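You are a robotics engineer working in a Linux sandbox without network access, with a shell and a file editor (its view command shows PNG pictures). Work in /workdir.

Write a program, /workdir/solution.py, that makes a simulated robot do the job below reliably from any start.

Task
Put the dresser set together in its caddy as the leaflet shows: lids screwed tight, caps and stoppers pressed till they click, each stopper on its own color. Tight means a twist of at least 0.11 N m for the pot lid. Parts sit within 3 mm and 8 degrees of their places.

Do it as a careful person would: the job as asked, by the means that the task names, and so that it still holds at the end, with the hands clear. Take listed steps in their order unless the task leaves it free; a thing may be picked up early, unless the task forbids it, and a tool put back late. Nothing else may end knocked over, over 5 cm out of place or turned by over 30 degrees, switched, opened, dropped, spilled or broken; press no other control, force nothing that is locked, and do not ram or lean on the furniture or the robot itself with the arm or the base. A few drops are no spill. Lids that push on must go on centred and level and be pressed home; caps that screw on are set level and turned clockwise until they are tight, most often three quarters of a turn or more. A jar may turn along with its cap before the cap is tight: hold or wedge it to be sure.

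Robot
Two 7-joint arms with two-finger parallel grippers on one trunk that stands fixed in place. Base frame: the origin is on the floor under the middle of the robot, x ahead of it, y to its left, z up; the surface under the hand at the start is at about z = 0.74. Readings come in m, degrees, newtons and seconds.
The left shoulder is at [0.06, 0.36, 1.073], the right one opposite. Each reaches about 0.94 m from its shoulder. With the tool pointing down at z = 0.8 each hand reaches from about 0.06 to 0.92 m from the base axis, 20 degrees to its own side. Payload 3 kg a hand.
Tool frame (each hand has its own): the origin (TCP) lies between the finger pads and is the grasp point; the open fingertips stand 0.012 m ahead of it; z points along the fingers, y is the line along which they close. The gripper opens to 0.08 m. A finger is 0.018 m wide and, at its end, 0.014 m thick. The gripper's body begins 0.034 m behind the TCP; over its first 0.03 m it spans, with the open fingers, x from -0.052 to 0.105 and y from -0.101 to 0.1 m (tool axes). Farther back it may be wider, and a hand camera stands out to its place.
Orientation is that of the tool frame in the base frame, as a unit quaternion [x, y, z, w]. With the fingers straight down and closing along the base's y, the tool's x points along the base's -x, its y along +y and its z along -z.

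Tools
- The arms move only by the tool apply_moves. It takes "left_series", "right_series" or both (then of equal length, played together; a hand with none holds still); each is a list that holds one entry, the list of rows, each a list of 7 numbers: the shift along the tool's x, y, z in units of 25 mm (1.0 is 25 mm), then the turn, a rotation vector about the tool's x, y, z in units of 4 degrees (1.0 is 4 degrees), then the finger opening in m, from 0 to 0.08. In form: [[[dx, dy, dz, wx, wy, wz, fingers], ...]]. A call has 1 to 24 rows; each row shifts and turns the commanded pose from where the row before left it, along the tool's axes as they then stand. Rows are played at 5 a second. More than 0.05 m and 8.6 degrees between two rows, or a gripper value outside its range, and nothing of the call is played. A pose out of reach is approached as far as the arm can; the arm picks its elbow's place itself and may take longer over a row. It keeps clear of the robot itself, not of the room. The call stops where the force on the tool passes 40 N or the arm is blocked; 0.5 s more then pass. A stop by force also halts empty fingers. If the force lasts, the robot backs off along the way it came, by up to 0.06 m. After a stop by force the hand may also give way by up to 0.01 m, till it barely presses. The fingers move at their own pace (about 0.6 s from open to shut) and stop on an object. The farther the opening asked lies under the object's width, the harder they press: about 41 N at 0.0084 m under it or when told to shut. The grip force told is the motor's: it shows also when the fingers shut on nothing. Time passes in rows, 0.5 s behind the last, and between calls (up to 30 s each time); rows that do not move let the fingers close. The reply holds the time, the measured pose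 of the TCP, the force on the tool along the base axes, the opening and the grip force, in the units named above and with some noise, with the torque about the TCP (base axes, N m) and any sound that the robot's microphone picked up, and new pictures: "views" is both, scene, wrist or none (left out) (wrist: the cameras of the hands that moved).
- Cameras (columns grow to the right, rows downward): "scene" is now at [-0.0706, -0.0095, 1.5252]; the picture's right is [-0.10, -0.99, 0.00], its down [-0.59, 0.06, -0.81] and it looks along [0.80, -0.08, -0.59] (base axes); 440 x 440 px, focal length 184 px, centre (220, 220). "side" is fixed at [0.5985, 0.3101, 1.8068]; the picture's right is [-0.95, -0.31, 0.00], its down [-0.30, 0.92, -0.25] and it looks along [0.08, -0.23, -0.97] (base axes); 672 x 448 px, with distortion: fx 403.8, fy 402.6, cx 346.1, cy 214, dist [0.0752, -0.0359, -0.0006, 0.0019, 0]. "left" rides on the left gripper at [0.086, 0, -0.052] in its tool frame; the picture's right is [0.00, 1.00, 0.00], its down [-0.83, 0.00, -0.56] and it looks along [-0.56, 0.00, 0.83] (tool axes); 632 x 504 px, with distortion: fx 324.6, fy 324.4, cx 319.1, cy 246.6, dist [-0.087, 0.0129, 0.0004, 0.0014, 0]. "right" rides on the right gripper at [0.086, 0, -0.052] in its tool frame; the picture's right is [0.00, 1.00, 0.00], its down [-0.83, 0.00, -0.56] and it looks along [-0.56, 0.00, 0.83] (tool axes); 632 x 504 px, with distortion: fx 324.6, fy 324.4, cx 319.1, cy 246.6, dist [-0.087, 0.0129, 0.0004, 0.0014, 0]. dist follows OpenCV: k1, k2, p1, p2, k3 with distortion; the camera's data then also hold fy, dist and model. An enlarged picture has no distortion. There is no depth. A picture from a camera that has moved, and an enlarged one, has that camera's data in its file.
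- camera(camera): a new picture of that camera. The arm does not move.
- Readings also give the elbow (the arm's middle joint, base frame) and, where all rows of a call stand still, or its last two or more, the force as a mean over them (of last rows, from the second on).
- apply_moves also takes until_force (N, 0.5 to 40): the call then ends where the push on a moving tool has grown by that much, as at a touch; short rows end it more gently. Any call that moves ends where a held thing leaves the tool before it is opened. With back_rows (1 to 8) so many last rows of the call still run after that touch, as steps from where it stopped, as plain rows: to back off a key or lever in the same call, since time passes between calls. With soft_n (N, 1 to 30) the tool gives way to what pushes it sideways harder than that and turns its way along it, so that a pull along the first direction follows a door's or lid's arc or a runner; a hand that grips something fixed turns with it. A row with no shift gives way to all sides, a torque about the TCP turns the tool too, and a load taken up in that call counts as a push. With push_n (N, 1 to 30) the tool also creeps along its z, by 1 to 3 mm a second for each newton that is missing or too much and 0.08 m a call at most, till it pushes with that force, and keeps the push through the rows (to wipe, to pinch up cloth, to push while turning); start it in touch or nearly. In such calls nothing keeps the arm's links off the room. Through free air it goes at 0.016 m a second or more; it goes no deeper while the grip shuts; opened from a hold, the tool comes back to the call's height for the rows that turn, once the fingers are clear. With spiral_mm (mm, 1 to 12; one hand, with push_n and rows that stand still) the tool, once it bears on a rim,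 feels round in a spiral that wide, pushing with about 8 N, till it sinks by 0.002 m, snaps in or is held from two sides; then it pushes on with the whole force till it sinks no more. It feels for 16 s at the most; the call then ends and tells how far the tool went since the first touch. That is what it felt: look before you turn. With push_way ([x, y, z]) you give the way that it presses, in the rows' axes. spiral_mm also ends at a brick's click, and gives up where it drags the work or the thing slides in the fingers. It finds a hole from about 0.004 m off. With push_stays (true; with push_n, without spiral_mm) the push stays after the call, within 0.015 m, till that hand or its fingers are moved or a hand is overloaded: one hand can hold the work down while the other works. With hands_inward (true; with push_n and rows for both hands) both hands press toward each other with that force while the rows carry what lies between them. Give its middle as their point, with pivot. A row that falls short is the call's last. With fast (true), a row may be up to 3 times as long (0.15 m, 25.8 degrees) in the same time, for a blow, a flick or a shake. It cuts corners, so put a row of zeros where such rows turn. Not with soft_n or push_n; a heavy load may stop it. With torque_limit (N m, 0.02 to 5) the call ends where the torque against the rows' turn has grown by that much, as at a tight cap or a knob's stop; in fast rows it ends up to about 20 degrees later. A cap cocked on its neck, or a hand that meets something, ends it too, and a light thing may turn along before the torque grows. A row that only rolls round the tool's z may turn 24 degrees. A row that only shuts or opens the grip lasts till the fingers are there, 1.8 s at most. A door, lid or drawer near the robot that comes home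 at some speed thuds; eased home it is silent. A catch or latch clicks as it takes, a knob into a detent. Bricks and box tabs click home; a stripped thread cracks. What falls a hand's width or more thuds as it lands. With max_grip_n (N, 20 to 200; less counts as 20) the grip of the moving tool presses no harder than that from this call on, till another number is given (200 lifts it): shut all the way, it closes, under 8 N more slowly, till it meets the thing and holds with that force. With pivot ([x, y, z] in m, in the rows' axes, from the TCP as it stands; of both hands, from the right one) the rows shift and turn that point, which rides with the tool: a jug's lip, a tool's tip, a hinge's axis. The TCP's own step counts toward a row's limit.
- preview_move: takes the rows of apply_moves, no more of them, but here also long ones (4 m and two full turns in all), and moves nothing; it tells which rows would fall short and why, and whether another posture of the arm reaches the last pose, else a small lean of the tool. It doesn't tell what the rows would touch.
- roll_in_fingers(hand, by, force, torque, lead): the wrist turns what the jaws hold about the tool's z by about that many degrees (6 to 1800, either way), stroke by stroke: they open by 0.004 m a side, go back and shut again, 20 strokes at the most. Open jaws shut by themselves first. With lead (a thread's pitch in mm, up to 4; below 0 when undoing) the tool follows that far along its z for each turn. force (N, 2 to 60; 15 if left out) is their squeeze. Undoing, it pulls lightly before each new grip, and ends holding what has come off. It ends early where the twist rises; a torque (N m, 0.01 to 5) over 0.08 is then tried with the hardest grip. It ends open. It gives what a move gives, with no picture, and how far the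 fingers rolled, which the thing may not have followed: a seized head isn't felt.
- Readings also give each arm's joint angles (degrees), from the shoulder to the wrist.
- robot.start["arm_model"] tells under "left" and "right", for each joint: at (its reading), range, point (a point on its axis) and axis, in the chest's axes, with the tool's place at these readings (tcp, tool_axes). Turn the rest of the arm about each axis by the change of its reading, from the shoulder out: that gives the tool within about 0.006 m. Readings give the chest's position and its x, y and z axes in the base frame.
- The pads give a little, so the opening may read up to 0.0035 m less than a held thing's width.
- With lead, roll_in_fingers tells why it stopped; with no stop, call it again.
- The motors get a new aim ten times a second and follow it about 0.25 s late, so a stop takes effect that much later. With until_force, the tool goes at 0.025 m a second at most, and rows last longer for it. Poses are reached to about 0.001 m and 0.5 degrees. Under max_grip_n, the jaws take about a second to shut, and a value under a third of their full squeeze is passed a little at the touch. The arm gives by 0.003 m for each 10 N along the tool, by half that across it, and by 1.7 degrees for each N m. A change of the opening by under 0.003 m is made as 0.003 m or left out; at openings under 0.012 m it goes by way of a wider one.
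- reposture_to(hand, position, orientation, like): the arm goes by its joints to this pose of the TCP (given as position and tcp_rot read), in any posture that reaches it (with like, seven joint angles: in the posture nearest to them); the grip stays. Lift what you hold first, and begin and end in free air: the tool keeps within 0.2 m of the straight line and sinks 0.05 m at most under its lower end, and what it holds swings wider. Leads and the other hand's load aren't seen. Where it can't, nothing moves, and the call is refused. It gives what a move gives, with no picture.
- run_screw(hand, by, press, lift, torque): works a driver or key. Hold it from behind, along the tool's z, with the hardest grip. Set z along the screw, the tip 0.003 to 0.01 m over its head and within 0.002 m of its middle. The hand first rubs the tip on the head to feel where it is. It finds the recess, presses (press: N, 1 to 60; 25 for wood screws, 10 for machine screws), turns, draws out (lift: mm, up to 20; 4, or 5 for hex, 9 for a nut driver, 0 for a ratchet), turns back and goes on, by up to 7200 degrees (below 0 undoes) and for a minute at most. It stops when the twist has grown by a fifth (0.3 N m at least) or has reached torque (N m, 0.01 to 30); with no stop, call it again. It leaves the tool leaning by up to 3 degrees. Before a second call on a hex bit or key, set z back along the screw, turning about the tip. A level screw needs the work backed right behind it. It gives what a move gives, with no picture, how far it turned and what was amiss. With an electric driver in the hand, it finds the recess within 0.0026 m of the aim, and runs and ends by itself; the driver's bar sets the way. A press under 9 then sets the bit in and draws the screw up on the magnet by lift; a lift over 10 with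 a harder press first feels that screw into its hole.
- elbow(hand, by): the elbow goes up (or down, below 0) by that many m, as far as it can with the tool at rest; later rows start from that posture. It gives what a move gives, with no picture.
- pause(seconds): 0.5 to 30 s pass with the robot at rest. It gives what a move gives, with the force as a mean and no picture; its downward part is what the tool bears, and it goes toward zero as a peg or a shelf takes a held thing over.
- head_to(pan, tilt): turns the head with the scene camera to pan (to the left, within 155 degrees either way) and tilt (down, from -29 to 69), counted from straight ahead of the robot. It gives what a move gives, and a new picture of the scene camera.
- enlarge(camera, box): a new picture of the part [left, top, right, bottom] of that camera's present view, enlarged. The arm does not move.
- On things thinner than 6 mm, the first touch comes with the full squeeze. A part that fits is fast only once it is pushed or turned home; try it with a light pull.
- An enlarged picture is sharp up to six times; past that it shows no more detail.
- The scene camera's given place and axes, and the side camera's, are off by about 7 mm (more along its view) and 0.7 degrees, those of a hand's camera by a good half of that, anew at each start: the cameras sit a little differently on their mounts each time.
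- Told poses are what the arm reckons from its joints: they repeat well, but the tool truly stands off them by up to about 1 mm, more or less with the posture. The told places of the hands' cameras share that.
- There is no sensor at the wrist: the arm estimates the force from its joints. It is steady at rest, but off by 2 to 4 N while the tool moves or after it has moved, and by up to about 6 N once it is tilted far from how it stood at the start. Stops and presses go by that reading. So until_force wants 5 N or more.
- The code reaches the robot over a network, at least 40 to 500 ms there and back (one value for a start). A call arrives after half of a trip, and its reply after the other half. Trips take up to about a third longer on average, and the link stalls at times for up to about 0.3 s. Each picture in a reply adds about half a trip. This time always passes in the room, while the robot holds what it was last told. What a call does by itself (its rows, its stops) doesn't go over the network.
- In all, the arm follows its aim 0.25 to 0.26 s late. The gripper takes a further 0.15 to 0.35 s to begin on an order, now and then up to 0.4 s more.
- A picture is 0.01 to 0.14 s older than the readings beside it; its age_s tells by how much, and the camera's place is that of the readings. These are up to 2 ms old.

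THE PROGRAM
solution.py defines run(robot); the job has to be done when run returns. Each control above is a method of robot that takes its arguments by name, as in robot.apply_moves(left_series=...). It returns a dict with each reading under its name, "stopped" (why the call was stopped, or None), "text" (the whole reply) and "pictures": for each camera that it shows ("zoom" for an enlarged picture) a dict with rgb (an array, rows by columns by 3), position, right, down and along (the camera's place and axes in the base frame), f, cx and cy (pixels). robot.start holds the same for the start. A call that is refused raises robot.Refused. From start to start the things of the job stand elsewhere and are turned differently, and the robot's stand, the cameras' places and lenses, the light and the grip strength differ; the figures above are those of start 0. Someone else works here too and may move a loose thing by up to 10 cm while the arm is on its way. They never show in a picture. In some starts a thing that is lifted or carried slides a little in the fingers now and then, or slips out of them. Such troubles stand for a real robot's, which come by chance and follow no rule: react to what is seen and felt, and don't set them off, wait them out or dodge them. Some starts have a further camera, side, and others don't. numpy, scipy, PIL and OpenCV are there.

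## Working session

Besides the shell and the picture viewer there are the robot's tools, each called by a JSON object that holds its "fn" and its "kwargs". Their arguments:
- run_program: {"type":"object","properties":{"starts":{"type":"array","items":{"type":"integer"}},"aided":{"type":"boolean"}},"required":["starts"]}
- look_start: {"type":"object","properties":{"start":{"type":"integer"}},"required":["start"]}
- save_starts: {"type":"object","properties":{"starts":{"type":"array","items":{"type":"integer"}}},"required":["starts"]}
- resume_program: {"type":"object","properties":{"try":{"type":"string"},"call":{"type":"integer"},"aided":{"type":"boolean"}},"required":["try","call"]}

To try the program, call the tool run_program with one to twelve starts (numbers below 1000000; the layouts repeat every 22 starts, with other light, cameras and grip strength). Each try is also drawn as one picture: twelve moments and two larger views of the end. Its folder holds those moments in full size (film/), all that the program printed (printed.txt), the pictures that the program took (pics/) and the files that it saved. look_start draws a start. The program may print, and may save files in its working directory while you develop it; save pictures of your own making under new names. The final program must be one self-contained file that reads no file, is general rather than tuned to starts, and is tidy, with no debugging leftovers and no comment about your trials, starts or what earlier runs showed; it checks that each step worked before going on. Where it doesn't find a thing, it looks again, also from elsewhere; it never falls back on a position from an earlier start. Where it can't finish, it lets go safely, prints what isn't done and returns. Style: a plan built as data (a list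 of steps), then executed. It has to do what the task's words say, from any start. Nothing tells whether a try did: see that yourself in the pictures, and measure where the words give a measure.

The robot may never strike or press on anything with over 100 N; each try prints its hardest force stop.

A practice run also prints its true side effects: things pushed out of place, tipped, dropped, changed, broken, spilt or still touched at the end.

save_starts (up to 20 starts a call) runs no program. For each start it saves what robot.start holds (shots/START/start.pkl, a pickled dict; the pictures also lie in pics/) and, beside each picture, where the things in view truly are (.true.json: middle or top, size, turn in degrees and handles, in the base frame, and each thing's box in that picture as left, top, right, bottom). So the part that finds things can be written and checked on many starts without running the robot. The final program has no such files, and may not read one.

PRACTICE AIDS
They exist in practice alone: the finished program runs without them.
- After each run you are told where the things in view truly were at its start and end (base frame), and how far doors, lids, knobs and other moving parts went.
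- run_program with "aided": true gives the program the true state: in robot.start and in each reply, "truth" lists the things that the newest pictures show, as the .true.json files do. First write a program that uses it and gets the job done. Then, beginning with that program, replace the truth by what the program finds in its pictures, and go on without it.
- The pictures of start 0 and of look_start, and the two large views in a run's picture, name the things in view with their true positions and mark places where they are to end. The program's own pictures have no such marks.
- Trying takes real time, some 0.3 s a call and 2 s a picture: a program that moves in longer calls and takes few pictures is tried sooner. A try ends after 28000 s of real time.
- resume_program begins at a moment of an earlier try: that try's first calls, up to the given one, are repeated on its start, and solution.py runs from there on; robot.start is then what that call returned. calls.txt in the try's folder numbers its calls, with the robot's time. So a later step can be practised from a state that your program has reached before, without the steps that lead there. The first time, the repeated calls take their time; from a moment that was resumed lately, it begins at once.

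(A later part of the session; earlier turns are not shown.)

```bash
cd /workdir; cat src/50_bench.py; cat dev/hooks.py
```

```text
# ------------------------------------------------------- what is known to be where

CRUISE = TABLE + 0.135


class Thing:
    """A thing whose pose (local) is kept relative to its base: another thing, a hand or (None) the table.
    seat: the local pose at which it was put there; grip: the one at which it was last taken."""

    def __init__(self, name, kind):
        self.name, self.kind, self.shape = name, kind, kind.shape
        self.base = self.local = self.seat = self.grip = None
        self.lost, self.clings = True, False

    @property
    def pose(self):
        return self.local if self.base is None else self.base.pose @ self.local

    @property
    def known(self):
        return not self.lost and (not isinstance(self.base, Thing) or self.base.known)

    def put(self, pose, base):
        self.base, self.lost = base, False
        self.local = self.seat = pose if base is None else inverse(base.pose) @ pose

    def correct(self, pose):
        """Takes over a measured pose, unless that is farther off than the thing's pocket lets it go."""
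        local = pose if self.base is None else inverse(self.base.pose) @ pose
        if self.base is None or self.base.kind is not CADDY or offset_between(local, self.seat) < 2 * MM:
            self.local = local

    def forget(self):
        """Keeps the last pose only as a hint for the search."""
        if isinstance(self.base, Hand):
            self.put(self.pose, None)
        self.lost = True

    def lose(self, why):
        """Forgets the pose; returns the mishap to raise."""
        self.forget()
        return Mishap(f"the {self.name} {why}")


class Room:
    """The things as points, to tell how near a hand comes to them."""

    FAR = 0.02

    def __init__(self, things):
        clouds = [carry(thing.pose, thing.shape.skin) for thing in things]
        self.points = np.vstack([np.zeros((0, 3))] + clouds).T.copy()
        self.owners = np.repeat(np.arange(len(clouds)), [len(cloud) for cloud in clouds])
        self.slabs = [(k, thing.shape.solids[0], inverse(thing.pose))
                      for k, thing in enumerate(things) if thing.kind in (CADDY, BOARD)]
        self.count, self.memory = len(clouds), {}

    def gaps(self, bodies):
        """The least distance of the bodies (shape, pose) from each thing, and lastly from the table."""
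        def close_to(box, points):
            return ((points > box.low[:, None] - self.FAR) & (points < box.high[:, None] + self.FAR)).all(0)

        gaps = np.full(self.count + 1, self.FAR)
        for shape, pose in bodies:
            local = pose[:3, :3].T @ (self.points - pose[:3, 3:])
            near = close_to(shape, local)
            local, owners = local[:, near], self.owners[near]
            for solid in shape.solids if len(owners) else ():
                near = close_to(solid, local)
                if near.any():
                    np.minimum.at(gaps, owners[near], solid.distance(local[:, near].T))
            heights = shape.skin @ pose[2, :3] + pose[2, 3] - TABLE
            gaps[-1] = min(gaps[-1], heights.min())
            # An edge could dip into a broad top between that top's points.
            for k, slab, back in self.slabs if heights.min() < 0.035 else ():
                foot = shape.skin[heights < heights.min() + MM]
                gaps[k] = min(gaps[k], slab.distance(carry(back @ pose, foot)).min())
        return gaps

    def hand_gaps(self, hand, tool, opening, load=None):
        bodies = [(fingers_at(round(opening / MM)), tool), (HAND_BODY, tool), (WRIST, hand.linkage.wrist(tool))]
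        return self.gaps(bodies + ([(load.shape, tool @ load.local)] if load else []))

    def crowding(self, hand, tool, opening):
        """How cramped a tool pose is; infinite if the hand would touch something."""
        key = hand, round(opening / MM), (np.round(tool, 4) + 0.0).tobytes()
        if key not in self.memory:
            gaps = self.hand_gaps(hand, tool, opening) / MM
            self.memory[key] = np.inf if gaps.min() < 1 else np.sum(np.maximum(8 - gaps, 0) ** 2) / 8
        return self.memory[key]


class Bench:
    """The things on the table, and the two hands that look for them and move among them."""

    def __init__(self, robot):
        self.hands = [Hand(robot, "left"), Hand(robot, "right")]
        kinds = {"caddy": CADDY, "board": BOARD, "leaflet": LEAFLET}
        for side in ("left", "right"):
            kinds.update({f"{side} pot": POT, f"{side} lid": LID, f"{side} lipstick": LIPSTICK, f"{side} cap": CAP})
        for colour in BOTTLES:
            kinds.update({f"{colour} bottle": BOTTLES[colour], f"{colour} stopper": STOPPERS[colour]})
        self.things = {name: Thing(name, kind) for name, kind in kinds.items()}
        self.caddy, self.board = self.things["caddy"], self.things["board"]
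        self.edge, self.corners, self.vain_searches = 0.0, None, 0

    def known(self, *but):
        return [thing for thing in self.things.values() if thing.known and thing not in but]

    def missing(self):
        return [thing for thing in self.things.values() if thing.lost and thing.kind is not LEAFLET]

    def screens(self, *but):
        """What may hide a thing from a camera."""
        return [(thing.shape, thing.pose) for thing in self.known(*but)]

    def load(self, hand):
        return next((thing for thing in self.things.values() if thing.base is hand), None)

    def room(self, *but):
        return Room([thing for thing in self.known(*but) if thing.base not in self.hands])

    # Moving

    def way(self, hand, goal):
        """Poses that lead up, across as low as is safely possible, and down to the goal."""
        room, load, best, widest = self.room(), self.load(hand), None, 2 * MM
        low = max(hand.pose[2, 3], goal[2, 3], 0 if load else CRUISE)
        for rise in (0, 0.012, 0.025, 0.04, 0.06, 0.08, 0.11, 0.14, 0.18):
            ends = [raised(pose, max(0, min(low, 0.98) + rise - pose[2, 3])) for pose in (hand.pose, goal)]
            gap = np.inf
            for pose in [ends[0]] + hand.linkage.glide(*ends, 0.02):
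                gap = min(gap, room.hand_gaps(hand, pose, hand.fingers, load).min())
                if gap < widest:
                    break
            else:
                best, widest = ends, gap
            if widest > 17 * MM:
                break
        if best is None:
            raise Mishap("no free way for the hand")
        stops = [hand.pose, *best, goal]
        legs = [(a, b) for a, b in zip(stops, stops[1:]) if not np.allclose(a, b, atol=1e-5)]
        return [pose for a, b in legs for pose in hand.linkage.glide(a, b, 0.03 if load else 0.045)]

    def go(self, hand, goal, views="none"):
        for _ in range(2):
            stopped = hand.play(self.way(hand, goal) + [goal], views=views)
            self.check_load(hand)
            if stopped:
                raise Mishap(f"the {hand.side} hand was stopped: {stopped}")
            if gap_between(hand.pose, goal) < 4 * MM and angle_between(hand.pose, goal) < 2:
                return
        raise Mishap(f"the {hand.side} hand didn't get to its place")

    def park(self, hand):
        rest = tool_pose(hand.linkage.shoulder * [1, 1.4, 1] + [0.34, 0, -0.07], 180)
        if offset_between(hand.pose, rest) > 0.03:
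            self.go(hand, rest)

    def look_from(self, hand, goal, opening=0.08):
        """Takes the hand to the goal, the other one being out of its way, and returns its camera's view."""
        for other in self.hands:
            if other is not hand:
                self.park(other)
        if not self.load(hand):
            hand.fingers = min(opening, 0.08)
        self.go(hand, goal, "wrist")
        return hand.view()

    def check_load(self, hand):
        load = self.load(hand)
        if load and (hand.opening < 6 * MM or "left the tool" in (hand.reply["stopped"] or "")):
            raise load.lose("slipped out of the fingers")

    # Looking

    def viewpoints(self, hand, point, distance, count):
        """Tool poses from which the camera sees the point: the handiest, and others as unlike as can be."""
        room, options = self.room(), []
        inward = unit((hand.linkage.shoulder - point) * [1, 1, 0])
        for heading, tilt, short in itertools.product(range(0, 360, 30), (0, 18, -15), (0, 0.2, 0.4)):
            pose = hand.looking_at(point + inward * short * distance, heading, tilt, distance)
            cost = hand.linkage.posture(pose).strain + 4 * short + abs(tilt) / 30
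            if cost < 4 and room.hand_gaps(hand, pose, 0.08, self.load(hand)).min() >= Room.FAR:
                options.append((cost, pose))
        chosen = []
        while options and len(chosen) < count:
            def appeal(option):
                cost, pose = option
                unlike = [angle_between(pose, other) + 1.5 * math.degrees(np.linalg.norm(pose[:3, 2] - other[:3, 2]))
                          for other in chosen]
                return min(unlike, default=-angle_between(pose, hand.pose) / 3) - 15 * cost

            chosen.append(max(options, key=appeal)[1])
        return chosen

    def overviews(self):
        """Views from high up over the table, more and more of it."""
        left, right = self.hands
        for hand, x, y, heading, tilt in ((right, 0.76, -0.2, 180, 12), (left, 0.76, 0.2, 180, 12),
                                          (right, 0.85, -0.35, 150, 0), (left, 0.85, 0.35, 210, 0),
                                          (right, 0.68, -0.05, 230, 10), (left, 0.68, 0.05, 130, 10),
                                          (right, 0.65, -0.45, 180, 15), (left, 0.65, 0.45, 180, 15)):
            yield self.look_from(hand, hand.looking_at(np.array([x, y, TABLE]), heading, tilt, 0.44))

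    def views_of(self, pose):
        """Three nearer views of the table round a place, by the hand that is best placed for them;
        after a search in vain they are taken from elsewhere."""
        aside = turn("z", 137 * self.vain_searches) @ (0.03 if self.vain_searches else 0, 0, 0)
        point = np.r_[pose[:2, 3], TABLE + 0.015] + aside
        for hand in sorted(self.hands, key=lambda each: np.linalg.norm(each.linkage.shoulder - point)):
            for distance in ((0.24, 0.2, 0.28)[self.vain_searches % 3], 0.32):
                goals = self.viewpoints(hand, point, distance, 3)
                if goals and gap_between(goals[0], goals[1]) > 0.04:
                    return [self.look_from(hand, goal) for goal in goals]
        return []

    def calibrate(self, hand):
        """Looks at the caddy from round about, to learn how the camera sits on the hand."""
        views, poses = [], []
        goals = self.viewpoints(hand, carry(self.caddy.pose, CADDY.shape.middle), 0.27, 5)
        for goal in sorted(goals, key=lambda pose: -hand.linkage.posture(pose).roll):
            view = self.look_from(hand, goal)
            fit = fit_resting(view, CADDY, self.caddy.pose, self.screens(self.caddy), 22 * MM, 3, lift=6)
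            fit = refine([view], CADDY, fit.pose, slack((5, 5, 5), (0.6, 0.6, 0.6)), self.screens(self.caddy), 3.0)
            if fit.good:
                views, poses = views + [view], poses + [fit.pose]
        if len(views) >= 4:
            pose, error = hand.calibrate(views, poses)
            if error < 1.0:
                self.caddy.put(pose, None)
                return True
        return False

    def find_caddy(self):
        for view in self.overviews():
            fits = find(view, CADDY, lift=6)
            if fits:
                return self.caddy.put(upright(*fits[0].pose[:2, 3], TABLE, yaw_of(fits[0].pose)), None)
        raise Mishap("the caddy is nowhere to be seen")

    def place_leaflet(self):
        hand = self.hands[1]
        for heading in (180, 205, 155):
            view = self.look_from(hand, hand.looking_at(self.caddy.pose[:3, 3] + [0.12, 0, 0], heading, -12, 0.46))
            pose = find_leaflet([view], self.caddy.pose)
            if pose is not None:
                return self.things["leaflet"].put(pose, None)

    def survey(self):
        """Calibrates both cameras and finds every thing."""
        for hand in reversed(self.hands):
            for attempt in range(3):
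                if attempt or self.caddy.lost:
                    self.find_caddy()
                    self.place_leaflet()
                if self.calibrate(hand):
                    break
            else:
                raise Mishap(f"the {hand.side} camera couldn't be calibrated")
        views = []
        for view in self.overviews():
            views.append(view)
            self.take_stock(view)
            if len(views) > 1 and not self.missing():
                break
        self.edge = find_near_edge(views)
        self.search()
        points = np.vstack([carry(thing.pose, thing.shape.skin) for thing in self.known()])
        feet = points[points[:, 2] < TABLE + 0.03, :2]
        self.corners = feet.min(0), feet.max(0)

    def take_stock(self, view):
        """Enters the things not yet found that this view shows standing on the table."""
        for thing in self.missing():
            if thing.local is None and thing.name not in BOARD_PLACES:
                fits = find(view, thing.kind, self.screens())
                pose = next((fit.pose for fit in fits if self.in_bounds(thing.shape, fit.pose)
                             and self.room().gaps([(thing.shape, fit.pose)]).min() > -2 * MM), None)
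                if pose is not None and thing is self.board:
                    self.stock_board(view, pose)
                elif pose is not None:
                    thing.put(pose, None)

    def in_bounds(self, shape, pose):
        """Whether a thing could be at this pose: on the table or on another thing, and not behind the leaflet."""
        leaflet, middle = self.things["leaflet"], carry(pose, shape.middle)
        if leaflet.known:
            across, behind, _ = carry(inverse(leaflet.pose), middle)
            if behind > 0 and abs(across) < 0.25:
                return False
        gaps = self.room().gaps([(shape, pose)])
        resting = gaps[-1] > -4 * MM and gaps.min() < 6 * MM
        return resting and middle[0] > self.edge and offset_between(pose, self.caddy.pose) < 0.7

    def search(self):
        """Finds whatever is missing."""
        for thing in self.missing():
            best = Fit(None)
            for place in self.likely_places(thing) if thing.lost else ():
                fit = self.examine(thing, place)
                if fit.merit and offset_between(fit.pose, place) > 0.1:
                    fit = self.examine(thing, fit.pose)
                best = best_fit([best, fit])
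                if best.sure or not thing.lost:
                    break
            if thing.lost and not best.good:
                self.vain_searches += 1
                raise Mishap(f"the {thing.name} is nowhere to be seen")
            self.vain_searches = 0
            if thing is self.board and thing.lost:
                thing.put(min(likenesses(BOARD, best.pose), key=lambda pose: angle_between(pose, thing.pose)), None)
            elif thing.lost:
                stayed = thing.base is not None and gap_between(best.pose, thing.pose) < 4 * MM
                thing.put(best.pose, thing.base if stayed and is_upright(best.pose) else None)

    def likely_places(self, thing):
        """Where a missing thing was last, and then wherever it seems to be from high up."""
        if thing.local is not None:
            yield thing.pose
        standing, points = self.leads(thing, list(self.overviews()), self.caddy.pose, 0.6)
        places = standing + [frame(point) for point in points]
        for k, pose in enumerate(places):
            if all(offset_between(pose, other) > 0.06 for other in places[:k]):
                yield pose

    def leads(self, thing, views, middle, radius):
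        """Poses at which the thing seems to stand on the table, and points round middle that have its colour."""
        standing, paint = [], thing.kind.paint
        for view in views:
            self.take_stock(view)
            # Gold, white and black show up on many things; the bottles' colours only on their like and the leaflet.
            alike = [other for other in self.known()
                     if paint not in BOTTLES or other.kind.paint == paint or other.kind is LEAFLET]
            view.blank([(solid, other.pose) for other in alike for solid in other.shape.solids
                        if other not in (self.caddy, self.board) or solid is not other.shape.solids[0]])
            standing += [fit.pose for fit in find(view, thing.kind, self.screens())]
        if thing.kind.large:
            return standing, []
        return standing, blobs(views, thing.kind, middle[:3, 3], radius, self.edge, self.screens())

    def examine(self, thing, place):
        """Looks at a place from three sides, and returns the fit of the thing that suits these pictures best."""
        kind, views, others = thing.kind, self.views_of(place), self.screens()
        if not views:
            return Fit(place)
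        level = slack((3, 3, 1), (0, 0, 4))
        unmoved = refine(views, kind, fit_resting(views[0], kind, place, others, 10 * MM, 6).pose, level, others)
        standing, points = self.leads(thing, views, place, 0.25)
        fits = [refine(views, kind, pose, level, others) for pose in standing]
        for point in points:
            fits.append(fit_anyhow(views, kind, point, others))
            if fits[-1].sure:
                break
        fits = [fit for fit in fits if fit.paint > 0.1 and fit.edges > 0.5] + [unmoved] * int(unmoved.edges > 0.65)
        fits = [fit for fit in fits if fit.seen > 0.3 and self.in_bounds(kind.shape, fit.pose)]
        best = strongest(fits + [Fit(place)])[0]
        return replace(best, pose=tidied(kind, cap_way_up(views, best.pose, others) if kind is CAP else best.pose))

    def stock_board(self, view, pose):
        """Enters the board and the small parts on it, as their colours show them to be laid out."""
        def layout(board, order):
            names = [f"{colour} stopper" for colour in order] + list(BOARD_PLACES)[3:]
            return [(self.things[name], board @ frame(np.multiply(place, MM)))
                    for name, place in zip(names, BOARD_PLACES.values())]

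        options = itertools.product((pose, spun(pose, 180)), itertools.permutations(("pink", "green", "blue")))
        board, order = max(options, key=lambda each: sum(paint_at(view, thing.kind, place, ())[0]
                                                         for thing, place in layout(*each)))
        self.board.put(board, None)
        for thing, place in layout(board, order):
            thing.put(place, self.board)

    def follow(self, view, thing, least=0.2):
        """Measures a resting thing anew near where it was. Returns False if at least that share
        of it should be in view and it isn't there."""
        others, large = self.screens(thing), thing.kind.large
        outline = Outline(view, thing.shape, thing.pose, others)
        if len(outline) < max(least * outline.total, 20):
            return True
        guess = raised(thing.pose, TABLE - thing.pose[2, 3]) if large else thing.pose
        yaw, lift = (1.5, 0.5) if large else (5, 0)
        for reach in (1, 3) if thing.base is None else (0.6,):
            fit = fit_resting(view, thing.kind, guess, others, reach * 5 * MM, reach * yaw, lift)
            if fit.good:
                thing.correct(fit.pose)
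                return True
            if large and fit.edges > 0.45 and gap_between(fit.pose, guess) < 1.5 * MM:
                return True
        return False

    def follow_bases(self, view, thing):
        """Measures what the thing stands on; one that it half hides and that can't have moved far may go unseen."""
        if thing.base is not None and thing.base.base is None:
            self.confirm(view, thing.base)
        elif thing.base is not None:
            self.follow_bases(view, thing.base)
            self.follow(view, thing.base, 0.35)

    def follow_turn(self, view, pivot):
        """Finds out how far the caddy has gone along with a clockwise turn about pivot."""
        poses = [spun(self.caddy.pose, -angle, pivot) for angle in np.arange(0, 18, 0.25)]
        ticks = np.arange(-2, 3) * MM
        self.caddy.put(search([view], CADDY, poses, grid(ticks, ticks, [0]), self.screens(self.caddy))[0], None)

    def confirm(self, view, thing, least=0.2):
        self.follow_bases(view, thing)
        if not self.follow(view, thing, least):
            raise thing.lose("isn't where it was")

    def review(self, view, thing):
        """Measures the loose things round this one."""
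        for other in self.known(thing, self.caddy, self.board, self.things["leaflet"]):
            if other.base is None and offset_between(other.pose, thing.pose) < 0.17:
                self.confirm(view, other, 0.8)

    def inspect(self, hand, view):
        """Measures how the hand holds its load."""
        load = self.load(hand)
        fit = fit_held(view, load.kind, load.grip, load.local)
        if not fit.good:
            raise Mishap(f"the {load.name} isn't seen between the fingers")
        load.put(fit.pose, hand)

    def check_seat(self, view, thing, depth):
        """Makes sure that a thing sits where it is thought to, `depth` deep in or over its base."""
        self.follow_bases(view, thing)
        fit = refine([view], thing.kind, thing.pose, slack((0.6, 0.6, 3), (0, 0, 2)), self.screens(thing), 9.0)
        if not fit.good or offset_between(fit.pose, thing.pose) > 4 * MM:
            raise thing.lose("isn't in its place")
        if abs(fit.pose[2, 3] - thing.pose[2, 3]) > min(depth / 2, 4.5 * MM):
            thing.put(fit.pose, thing.base)
            raise Mishap(f"the {thing.name} isn't seated")

# ======================= development hooks =======================
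import pickle as _pk, time as _time
np.set_printoptions(suppress=True,precision=2,linewidth=200)
_LOG=open('log.txt','w',buffering=1); say=print
def log(*a): say(*a,file=_LOG)
_N={'view':0,'call':0,'verbose':False}
def _desc(p): return f"({p[0,3]*1e3:.1f},{p[1,3]*1e3:.1f},{p[2,3]*1e3:.1f}|{yaw_of(p):.1f},{lean_of(p):.1f})"
def _fd(f): return f"seen {f.seen:.2f} edges {f.edges:.2f} paint {f.paint:.2f}"
_view=Hand.view
def _v(self):
    v=_view(self); _N['view']+=1; v.n=_N['view']
    pic=dict(self.reply['pictures'][self.side]); cv2.imwrite(f"v{v.n:03d}.png",pic.pop('rgb')[:,:,::-1])
    b=_N.get('bench')
    state={n:(t.pose, getattr(t.base,'name',None) or getattr(t.base,'side',None),t.lost) for n,t in b.things.items() if t.local is not None} if b else None
    _pk.dump(dict(pic=pic,tool=v.tool,mount=self.mount,opening=self.opening,grey=v.grey,side=self.side,truth=self.reply.get('truth'),state=state),open(f"v{v.n:03d}.pkl",'wb'))
    log(f"    view {v.n} {self.side} call {_N['call']} t={self.reply['time']} tool {_desc(self.pose)}")
    return v
Hand.view=_v
_note=Hand.note
def _n(self,reply):
    self.force,self.torque=np.array(reply[self.side+'_ft_force']),np.array(reply[self.side+'_ft_torque'])
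    r=_note(self,reply); _N['call']+= 'arm_model' not in reply; _N['t']=reply['time']
    ex=[l for l in reply['text'].split('\n') if l and not l.startswith(('time','left_','right_','chest','head pan','stops so far','pictures','It is shown')) and 'joints allow' not in l] if 'arm_model' not in reply else []
    if ex or _N.get('verbose'): log(f"    [{_N['call']}] t={reply['time']} {self.side} {_desc(self.pose)} F{self.force} T{self.torque*10}e-1 g{self.opening*1e3:.1f}/{reply[self.side+'_grasp_force']} j7 {self.roll} el {np.array(reply[self.side+'_elbow'])*100}",[e.replace("the force on the tool changed by as much as was asked; the commanded pose now lies on the row's line, as far along as the tool got","UF")[:330] for e in ex])
    return r
Hand.note=_n
_binit=Bench.__init__
def _bi(self,robot):
    _binit(self,robot); _N['bench']=self
Bench.__init__=_bi
_cal=Hand.calibrate
def _c(self,views,poses):
    r=_cal(self,views,poses); d=inverse(self.told_mount)@self.mount
    log('  calibrated',self.side,len(views),'views; mount',(self.mount-self.told_mount)[:3,3]*1e3,np.degrees(rotation_between(self.told_mount,self.mount)),'bias',round(self.bias[2]*1e3,2),'err',round(r[1],2),'caddy',_desc(r[0]))
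    return r
Hand.calibrate=_c
_mi=Mishap.__init__
def _m(self,*a):
    log('  MISHAP',f"[{_N['call']}] v{_N['view']}",*a); _mi(self,*a)
Mishap.__init__=_m
def _dump(b):
    for n,t in b.things.items(): log('   ',n,_desc(t.pose) if t.local is not None else None,'LOST' if t.lost else '')
_follow=Bench.follow
def _f(self,view,thing,*a,**k):
    p=thing.pose; _N['fit']=None
    try: return _follow(self,view,thing,*a,**k)
    finally: log(f"      follow {thing.name}",f"d={(thing.pose-p)[:3,3]*1e3} -> {_desc(thing.pose)} {_fd(_N['fit'])}" if _N['fit'] else 'unseen')
Bench.follow=_f
_rf=refine
def refine(*a,**k):
    _N['fit']=_rf(*a,**k); return _N['fit']
_ne=find_near_edge
def find_near_edge(v):
    e=_ne(v); log('  EDGE',e); return e
_ho=Bench.check_seat
def _h(self,view,thing,depth):
    base=thing.base
    try: return _ho(self,view,thing,depth)
    finally: log(f"  HEIGHT {thing.name} {_desc(inverse(base.pose)@_N['fit'].pose)} {_fd(_N['fit'])}" if _N['fit'] else '  HEIGHT none')
Bench.check_seat=_h
_ts=Bench.take_stock
def _t(self,view):
    m=self.missing(); t0=_time.process_time(); _ts(self,view)
    if any(t.local is None for t in m) or len(m)>len(self.missing()): log(f"  STOCK v{view.n} {_time.process_time()-t0:.1f}s",[f"{t.name}{_desc(t.pose)}" for t in m if not t.lost and t.base is not self.board],'missing',[t.name for t in self.missing()])
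Bench.take_stock=_t
_ex=Bench.examine
def _e(self,thing,guess):
    t0=_time.process_time(); n=_N['view']; f=_ex(self,thing,guess)
    log(f"  EXAMINE {thing.name} v{n+1} at {_desc(guess)} -> {_desc(f.pose)} {_fd(f)} {_time.process_time()-t0:.1f}s"); return f
Bench.examine=_e
_fh=fit_held
def fit_held(view,kind,grip,last):
    tool=view.tool; f=_fh(view,kind,grip,last); g=inverse(tool)@f.pose; d=(carry(g,kind.shape.middle)-carry(grip,kind.shape.middle))*1e3; r=np.degrees(rotation_between(grip,g))
    log(f"      held d={d} rot={r} -> {_desc(f.pose)} {_fd(f)}",'SLID' if np.abs(d).max()>3 or np.abs(r).max()>4 else ''); return f
_pr=plan_route
def plan_route(bench,thing,target):
    t0=_time.process_time(); r,last=_pr(bench,thing,target)
    if r.hand is None: log(f"  ROUTE {thing.name} none {_time.process_time()-t0:.1f}s"); return r,last
    log(f"  ROUTE {thing.name} {r.hand.side} cost {r.cost:.1f} h {r.grasp.tool[2,3]*1e3:.0f} w {r.grasp.width*1e3:.1f} pick {_desc(thing.pose@r.grasp.tool)} place {_desc(r.goal@r.grasp.tool)} goal {_desc(r.goal)} last {last} {_time.process_time()-t0:.1f}s"); return r,last
_hv=Handler.hover
def _hov(self,*a,**k):
    _N['target']=_hv(self,*a,**k); _N['thing']=a[0]; return _N['target']
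Handler.hover=_hov
_mv=Hand.move
def _mov(self,*a,**k):
    r=_mv(self,*a,**k)
    if _N.get('target') is not None:
        t=_N['thing']; log(f"  LOWERED {t.name} d={(t.pose-_N['target'])[:3,3]*1e3} F={self.force}",'touch' if r else 'NO TOUCH'); _N['target']=None
    return r
Hand.move=_mov
def _wrap(name):
    f=getattr(Job,name)
    def g(self,part,*a):
        _N['verbose']=True; log(f"===== {name} {part.name} [{_N['call']}] t={_N['t']}"); return f(self,part,*a)
    setattr(Job,name,g)
for _x in ('set','screw','press'): _wrap(_x)
_run=run
def run(robot):
    try: _run(robot)
    finally: log('END',_N['call'],'calls',_N['view'],'views t',_N.get('t')); _dump(_N['bench'])
_hd=Handler.handiest
def _hdl(self,thing,options):
    t0=_time.process_time(); h,g=_hd(self,thing,options)
    if len(options)>500: log(f"  ROUTE makeshift {thing.name} {h.side} cost {g.cost:.1f} w {g.width*1e3:.1f} give {g.give*1e3:.0f} pick {_desc(thing.pose@g.tool)} {_time.process_time()-t0:.1f}s")
    return h,g
Handler.handiest=_hdl
_pd=plan_drag
def plan_drag(bench,thing):
    r=_pd(bench,thing); log(f"  ROUTE drag {thing.name}",f"{r.hand.side} cost {r.cost:.1f} at {_desc(thing.pose@r.grasp.tool)} goal {_desc(r.goal)}" if r.hand else 'none'); return r
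```

```bash
cd /workdir; cat dev/t_ex.py dev/t_drag.py dev/drops.py dev/seg.sh; ls runs/031_start62 | head -30; tail -40 runs/031_start62/log.txt
```

```text
exec(open('/workdir/dev/lib.py').read())
class R: pass
def bench_at(run,n,shot=0):
    r=R(); r.start=pickle.load(open(f'/workdir/shots/{shot}/start.pkl','rb')); b=Bench(r); st=loadview(run,n).d['state']
    for k,(p,base,lost) in st.items(): b.things[k].put(p,None)
    for k,(p,base,lost) in st.items():
        if base in b.things: b.things[k].put(p,b.things[base])
    for k,(p,base,lost) in st.items(): b.things[k].lost=lost
    points=np.vstack([carry(t.pose,t.shape.skin) for t in b.known()]); feet=points[points[:,2]<TABLE+.03,:2]; b.corners=np.minimum(feet.min(0),(.58,-.4)),np.maximum(feet.max(0),(.9,.35)); b.edge=.53
    return b
if __name__=='__main__':
    run,n,name=sys.argv[1],int(sys.argv[2]),sys.argv[3]
    b=bench_at(run,n); t=b.things[name]; views=[loadview(run,k) for k in range(n,n+3)]
    b.views_of=lambda p:views
    _fa=fit_anyhow
    def fit_anyhow(*a):
        f=_fa(*a); print('anyhow',a[2]*1e3,fdesc(f)); L.append(f); return f
    L=[]
    f=b.examine(t,t.pose); print(fdesc(f))
    sheet([overlay(v,[(t.shape,g.pose)],4,300,b.screens()) for g in L[:2] for v in views],6)
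exec(open('/workdir/dev/t_ex.py').read().split("if __name__")[0])
b=bench_at('031_start62',113); t=b.things['right lipstick']
P=frame((.7049,-.2085,.7491),turn('z',13)@turn('y',90)); t.put(P,None); room=b.room(t); names=[x.name for x in b.known(t)]+['table']
for d in np.arange(-.12,.13,.02):
    G=shifted(P,d*P[:3,2]); g=room.gaps([(t.shape,G)])
    print(f"{d:.2f}",b.in_bounds(t.shape,G),names[g[:-1].argmin()],f"{g[:-1].min()*1e3:.1f}",best_route(room,b.hands,grasps_at(t.kind,G),G,[G]).cost)
r=plan_drag(b,t); print(r.cost,r.hand and desc(r.goal))
# ======================= forced drops (development only) =======================
_SEED,_P=3,0.35
_ONLY=None
_go=Bench.go
def _g(self,hand,goal,views="none"):
    load=self.load(hand)
    if load and load.name not in _N['met']:
        _N['met'].add(load.name); rng=np.random.default_rng([_SEED,_N['key'],sum(map(ord,load.name))])
        if rng.random()<_P and (_ONLY is None or any(k in load.name for k in _ONLY)):
            way=self.way(hand,goal); k=int(rng.uniform(.2,.85)*len(way)); rows=[]; way=(way+[goal]*4)[:k+4]
            for i,(a,b) in enumerate(zip([hand.pose]+way,way)):
                st=inverse(a)@b; rows.append([float(v) for v in (*st[:3,3]/.025,*Rotation.from_matrix(st[:3,:3]).as_rotvec(degrees=True)/4,0.0 if i<k else min(.08,hand.opening+.006))])
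            while rows:
                hand.note(hand.robot.apply_moves(**{f"{hand.side}_series":[rows[:24]]},views="none")); rows=rows[24:]
            hand.fingers=0.0; log('  FORCED DROP',load.name,_desc(load.pose)); raise load.lose("slipped out of the fingers")
    return _go(self,hand,goal,views)
Bench.go=_g
TRIES=8
def _run(robot):
    _N['met']=set(); _N['key']=int(abs(robot.start['left_position'][1])*1e4)
    job=Job(robot); job.attempt(job.bench.survey)
    while job.pending():
        try: job.attempt(job.next_step)
        except (Mishap,robot.Refused) as e:
            part=job.pending()[0].part; print('GAVE UP',part,e); log('  GAVE UP',part,e); job.finish()
            gone={part}|{t.name for t in job.bench.missing()}
            PLAN[:]=[s for s in PLAN if s.part not in gone and s.base not in gone]
            for t in job.bench.missing():
                if 'reach' in str(e) and t.name==part: t.lost=False
                else: t.kind=LEAFLET
    job.finish()
#!/bin/bash
# seg.sh run 'from' 'to' : compact log segment
awk "/$2/,/$3/" /workdir/runs/$1/log.txt | grep -v "^    view\|unseen" | sed -e 's/ T\[.*\]e-1//' -e 's/ j7.*el \[[^]]*\]//' -e 's/ t=[0-9.]*//' -e 's/  */ /g' -e 's/ \[\]$//' -e 's/seen /s/' -e 's/edges /e/' -e 's/paint /p/' | cut -c1-${W:-170}
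calls.txt
film
film.png
log.txt
pics
printed.txt
solution.py
v001.pkl
v001.png
v002.pkl
v002.png
v003.pkl
v003.png
v004.pkl
v004.png
v005.pkl
v005.png
v006.pkl
v006.png
v007.pkl
v007.png
v008.pkl
v008.png
v009.pkl
v009.png
v010.pkl
v010.png
v011.pkl
v011.png
v012.pkl
    [424] t=1516.2 right (400.2,-504.8,1003.1|-179.8,179.7) F[-0.6 -0.4 -1.4] T[ 2.8 -0.2 -0.5]e-1 g80.0/0.1 j7 -7.7 el [ -3.3  -42.12 137.99] []
    [425] t=1519.9 left (646.0,97.4,1092.4|130.0,169.9) F[-1.1  1.1 -0.8] T[ 0.5  1.5 -0.5]e-1 g79.8/0.0 j7 -7.3 el [ 28.9   36.1  130.59] []
    view 198 left call 425 t=1519.9 tool (646.0,97.4,1092.4|130.1,169.9)
    [426] t=1523.6 left (399.4,503.5,1001.9|-179.9,179.7) F[-2.  -0.4  0.2] T[ 3.4  0.1 -0.6]e-1 g79.8/0.1 j7 -41.9 el [  4.69  23.41 137.4 ] []
    [427] t=1526.0 right (623.5,-447.9,1105.6|-179.9,165.1) F[ 0.5 -2.2 -1.3] T[ 4.  -0.2 -0.1]e-1 g80.0/0.1 j7 -12.1 el [ 21.01 -35.29 136.3 ] []
    view 199 right call 427 t=1526.0 tool (623.5,-447.9,1105.6|-179.9,165.1)
    [428] t=1528.5 right (400.2,-504.4,1002.9|-180.0,179.7) F[-2.6  0.2  0.2] T[ 2.1 -3.   0.3]e-1 g80.0/0.1 j7 -6.8 el [ -3.5  -42.2  137.89] []
    [429] t=1531.1 left (622.8,452.0,1096.8|-179.9,164.8) F[-1.8 -1.1 -1. ] T[ 2.1  0.3 -0.1]e-1 g79.8/0.0 j7 3.4 el [ 20.1  45.3 135.3] []
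    view 200 left call 429 t=1531.1 tool (622.8,452.0,1096.8|-179.8,164.9)
    [430] t=1536.0 left (399.6,505.1,1002.8|179.7,179.8) F[-0.1 -0.5  0.7] T[ 1.6  0.5 -1.1]e-1 g79.8/0.3 j7 -43.8 el [  5.11  22.72 137.09] []
    [431] t=1539.0 right (651.4,-207.9,995.2|180.0,179.7) F[ 0.5 -0.2 -0.1] T[ 2.  -1.4 -1.2]e-1 g80.0/0.1 j7 10.9 el [ 21.1  -30.09 135.7 ] []
    view 201 right call 431 t=1539.0 tool (651.4,-207.9,995.2|-180.0,179.8)
    [432] t=1545.0 right (706.8,-209.7,1003.0|-0.2,162.3) F[0.6 0.4 0.5] T[ 2.9  0.3 -0.3]e-1 g80.0/0.0 j7 -160.0 el [ 22.52 -32.5  135.3 ] []
    view 202 right call 432 t=1545.0 tool (706.8,-209.7,1003.0|-0.1,162.2)
    [433] t=1551.0 right (714.9,-216.3,1003.4|174.0,166.2) F[ 0.2 -0.3 -0.1] T[ 1.9 -0.5 -0.3]e-1 g80.0/0.1 j7 2.1 el [ 24.31 -30.21 133.69] []
    [434] t=1554.5 right (718.5,-219.2,1003.4|90.1,162.3) F[-0.5 -0.5  0.9] T[ 2.1 -0.9 -0.4]e-1 g80.0/0.1 j7 80.1 el [ 25.7  -28.69 132.3 ] []
    view 203 right call 434 t=1554.5 tool (718.5,-219.2,1003.4|90.2,162.1)
  EXAMINE right lipstick v201 at (717.5,-208.1,752.7|0.0,0.0) -> (703.9,-206.5,749.1|-173.5,90.0) seen 1.00 edges 0.53 paint 0.74 6.0s
===== set right lipstick [434] t=1554.5
  ROUTE right lipstick none 0.7s
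  MISHAP [434] v203 the right lipstick is out of the hands' reach
    [435] t=1566.2 right (399.3,-504.6,1004.6|-179.8,179.7) F[-0.6  1.2 -1.2] T[ 0.7 -0.3 -0.4]e-1 g80.0/0.0 j7 -3.5 el [ -4.32 -44.09 137.21] []
END 435 calls 203 views t 1566.2
    caddy (755.9,-41.6,740.0|-80.2,0.0) 
    board (715.2,-321.9,740.1|-80.4,0.0) 
    leaflet (949.2,114.5,740.0|-88.0,29.0) 
    left pot (705.3,42.9,748.0|10.1,0.0) 
    left lid (705.3,42.9,778.0|10.1,0.0) 
    left lipstick (716.7,-26.0,748.0|-110.2,0.0) 
    left cap (748.4,-338.6,744.1|-80.4,0.0) 
    right pot (736.7,-138.3,748.0|9.7,0.0) 
    right lid (736.7,-138.3,778.0|9.7,0.0) 
    right lipstick (703.9,-206.5,749.1|-173.5,90.0) LOST
    right cap (755.7,-382.0,744.1|-80.4,0.0) 
    green bottle (804.0,-119.1,748.0|100.5,0.0) 
    green stopper (804.0,-119.1,808.0|100.5,0.0) 
    pink bottle (775.4,47.7,748.0|9.2,0.0) 
    pink stopper (775.4,47.7,808.0|9.2,0.0) 
    blue bottle (788.4,-35.9,748.0|-20.2,0.0) 
    blue stopper (788.4,-35.9,808.0|-20.2,0.0) 
```

```bash
cd /workdir; grep -n "calibrated\|EDGE\|MISHAP\|view 11[0-9]\|EXAMINE" runs/031_start62/log.txt | head -40; sed -n 275,290p runs/031_start62/calls.txt | cut -c1-200; cat dev/lib.py
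```

```text
8:  calibrated right 5 views; mount [-6.07 -0.97  6.51] [-0.02  0.21  0.03] bias -0.7 err 0.15 caddy (755.9,-42.0,740.0|-80.1,0.0)
14:  calibrated left 5 views; mount [-0.59  1.68 -0.04] [ 0.29 -0.26  0.3 ] bias 0.08 err 0.15 caddy (756.0,-41.8,740.0|-79.8,0.0)
19:  EDGE 0.5320000000000003
64:  MISHAP [39] v21 the right pot slipped out of the fingers
73:  EXAMINE right pot v22 at (709.6,282.6,759.8|-19.0,0.0) -> (709.9,282.5,740.0|-18.9,0.0) seen 1.00 edges 0.79 paint 0.69 6.9s
571:  MISHAP [256] v99 the right lipstick slipped out of the fingers
580:  EXAMINE right lipstick v100 at (733.7,-193.6,813.6|-73.7,0.1) -> (733.7,-193.6,813.6|75.7,0.0) seen 0.00 edges 0.00 paint 0.00 7.5s
603:    view 110 left call 276 t=869.7 tool (623.2,451.6,1096.1|179.9,164.7)
606:    view 111 right call 278 t=878.1 tool (652.1,-207.7,993.8|179.9,179.7)
608:    view 112 right call 279 t=884.8 tool (707.2,-208.4,1003.6|-0.0,161.8)
611:    view 113 right call 281 t=894.2 tool (718.4,-219.2,1002.9|89.6,161.9)
612:  EXAMINE right lipstick v111 at (717.8,-208.0,753.0|0.0,0.0) -> (704.5,-206.7,749.1|-113.7,90.0) seen 1.00 edges 0.52 paint 0.71 6.1s
615:  MISHAP [281] v113 the right lipstick is out of the hands' reach
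617:    view 114 right call 282 t=905.3 tool (705.6,-230.9,924.9|90.3,161.9)
620:    view 115 right call 284 t=912.6 tool (702.9,-182.6,924.0|-90.2,161.7)
622:    view 116 right call 285 t=916.6 tool (728.8,-205.6,923.9|-179.9,162.0)
623:  EXAMINE right lipstick v114 at (704.5,-206.7,749.1|-113.7,90.0) -> (704.5,-206.7,749.1|0.0,90.0) seen 0.00 edges 0.00 paint 0.00 6.7s
625:    view 117 right call 286 t=925.5 tool (713.8,-198.4,1104.2|-180.0,168.0)
628:    view 118 left call 288 t=932.6 tool (714.2,201.7,1094.7|-179.9,168.3)
631:    view 119 right call 290 t=940.0 tool (746.2,-289.5,1085.6|149.9,180.0)
655:  EXAMINE right lipstick v125 at (718.0,-208.0,752.4|0.0,0.0) -> (703.5,-205.2,749.1|3.7,90.0) seen 1.00 edges 0.54 paint 0.69 6.3s
658:  MISHAP [305] v127 the right lipstick is out of the hands' reach
666:  EXAMINE right lipstick v128 at (703.5,-205.2,749.1|3.7,90.0) -> (703.5,-205.2,749.1|0.0,90.0) seen 0.00 edges 0.00 paint 0.00 6.8s
698:  EXAMINE right lipstick v139 at (718.3,-208.0,753.3|0.0,0.0) -> (703.8,-206.0,749.1|158.9,90.0) seen 1.00 edges 0.58 paint 0.73 6.9s
701:  MISHAP [329] v141 the right lipstick is out of the hands' reach
709:  EXAMINE right lipstick v142 at (703.8,-206.0,749.1|158.9,90.0) -> (703.8,-206.0,749.1|0.0,90.0) seen 0.00 edges 0.00 paint 0.00 6.6s
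741:  EXAMINE right lipstick v153 at (717.7,-208.1,753.3|0.0,0.0) -> (703.7,-206.3,749.1|21.1,90.0) seen 1.00 edges 0.53 paint 0.73 6.4s
744:  MISHAP [353] v155 the right lipstick is out of the hands' reach
752:  EXAMINE right lipstick v156 at (703.7,-206.3,749.1|21.1,90.0) -> (703.7,-206.3,749.1|0.0,90.0) seen 0.00 edges 0.00 paint 0.00 6.5s
784:  EXAMINE right lipstick v167 at (718.0,-208.0,752.4|0.0,0.0) -> (703.6,-204.7,749.1|-9.9,90.0) seen 1.00 edges 0.58 paint 0.68 6.0s
787:  MISHAP [377] v169 the right lipstick is out of the hands' reach
795:  EXAMINE right lipstick v170 at (703.6,-204.7,749.1|-9.9,90.0) -> (703.6,-204.7,749.1|0.0,90.0) seen 0.00 edges 0.00 paint 0.00 6.4s
827:  EXAMINE right lipstick v181 at (717.4,-208.3,753.0|0.0,0.0) -> (704.2,-206.7,749.1|13.2,90.0) seen 1.00 edges 0.52 paint 0.47 11.1s
835:  EXAMINE right lipstick v184 at (752.5,-357.9,761.2|0.0,0.0) -> (704.9,-208.8,749.1|5.7,90.0) seen 0.60 edges 0.79 paint 0.78 2.7s
844:  EXAMINE right lipstick v187 at (704.9,-208.8,749.1|5.7,90.0) -> (704.3,-207.1,749.1|9.8,90.0) seen 1.00 edges 0.57 paint 0.50 11.2s
847:  MISHAP [410] v189 the right lipstick is out of the hands' reach
855:  EXAMINE right lipstick v190 at (704.3,-207.1,749.1|9.8,90.0) -> (704.3,-207.1,749.1|0.0,90.0) seen 0.00 edges 0.00 paint 0.00 6.1s
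887:  EXAMINE right lipstick v201 at (717.5,-208.1,752.7|0.0,0.0) -> (703.9,-206.5,749.1|-173.5,90.0) seen 1.00 edges 0.53 paint 0.74 6.0s
890:  MISHAP [434] v203 the right lipstick is out of the hands' reach
275 867.3 s apply_moves
276 869.7 s apply_moves
277 875.1 s apply_moves
278 878.1 s apply_moves
279 884.8 s apply_moves
280 890.9 s apply_moves
281 894.2 s apply_moves
282 905.3 s apply_moves
283 911.4 s apply_moves
284 912.6 s apply_moves
285 916.6 s apply_moves
286 925.5 s apply_moves
287 929.1 s apply_moves
288 932.6 s apply_moves
289 936.1 s apply_moves
290 940.0 s apply_moves
import pickle, glob, sys, time, os, json
for f in sorted(glob.glob('/workdir/src/*.py')): exec(compile(open(f).read(),f,'exec'))
np.set_printoptions(suppress=True,precision=2,linewidth=200)
def loadview(run,n):
    d=pickle.load(open(f'/workdir/runs/{run}/v{n:03d}.pkl','rb')); pic=dict(d['pic'],rgb=cv2.imread(f'/workdir/runs/{run}/v{n:03d}.png')[:,:,::-1].copy())
    v=View(pic,d['tool'],d['mount'],fingers_at(round(d['opening']/MM)),d['grey']); v.d=d; return v
def desc(p): return f"({p[0,3]*1e3:.1f},{p[1,3]*1e3:.1f},{p[2,3]*1e3:.1f}|{yaw_of(p):.1f},{lean_of(p):.1f})"
def fdesc(f): return f"{desc(f.pose)} seen {f.seen:.2f} edges {f.edges:.2f} paint {f.paint:.2f}"
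def overlay(v,items,zoom=4,size=300,others=(),at=None):
    c=v.pixels(carry(items[0][1],items[0][0].middle) if at is None else at); o=c-size/2/zoom
    M=np.array([[zoom,0,-o[0]*zoom],[0,zoom,-o[1]*zoom]]); im=cv2.warpAffine(v.rgb[:,:,::-1],M,(size,size),flags=cv2.INTER_CUBIC)
    for sh,P in items:
        ol=Outline(v,sh,P,others)
        if not len(ol): continue
        off,w=ol.matches(1.8)
        for p,a,b in zip(ol.pixels,off,w):
            q=(p-o)*zoom; cv2.circle(im,(int(round(q[0])),int(round(q[1]))),1,(0,255,0) if abs(a)<1 and b>.1 else (0,0,255),-1)
    return im
def sheet(ims,cols,out='/workdir/view/a.png'):
    ims=ims+[ims[0]*0]*(-len(ims)%cols); cv2.imwrite(out,np.vstack([np.hstack(ims[i:i+cols]) for i in range(0,len(ims),cols)]))
```

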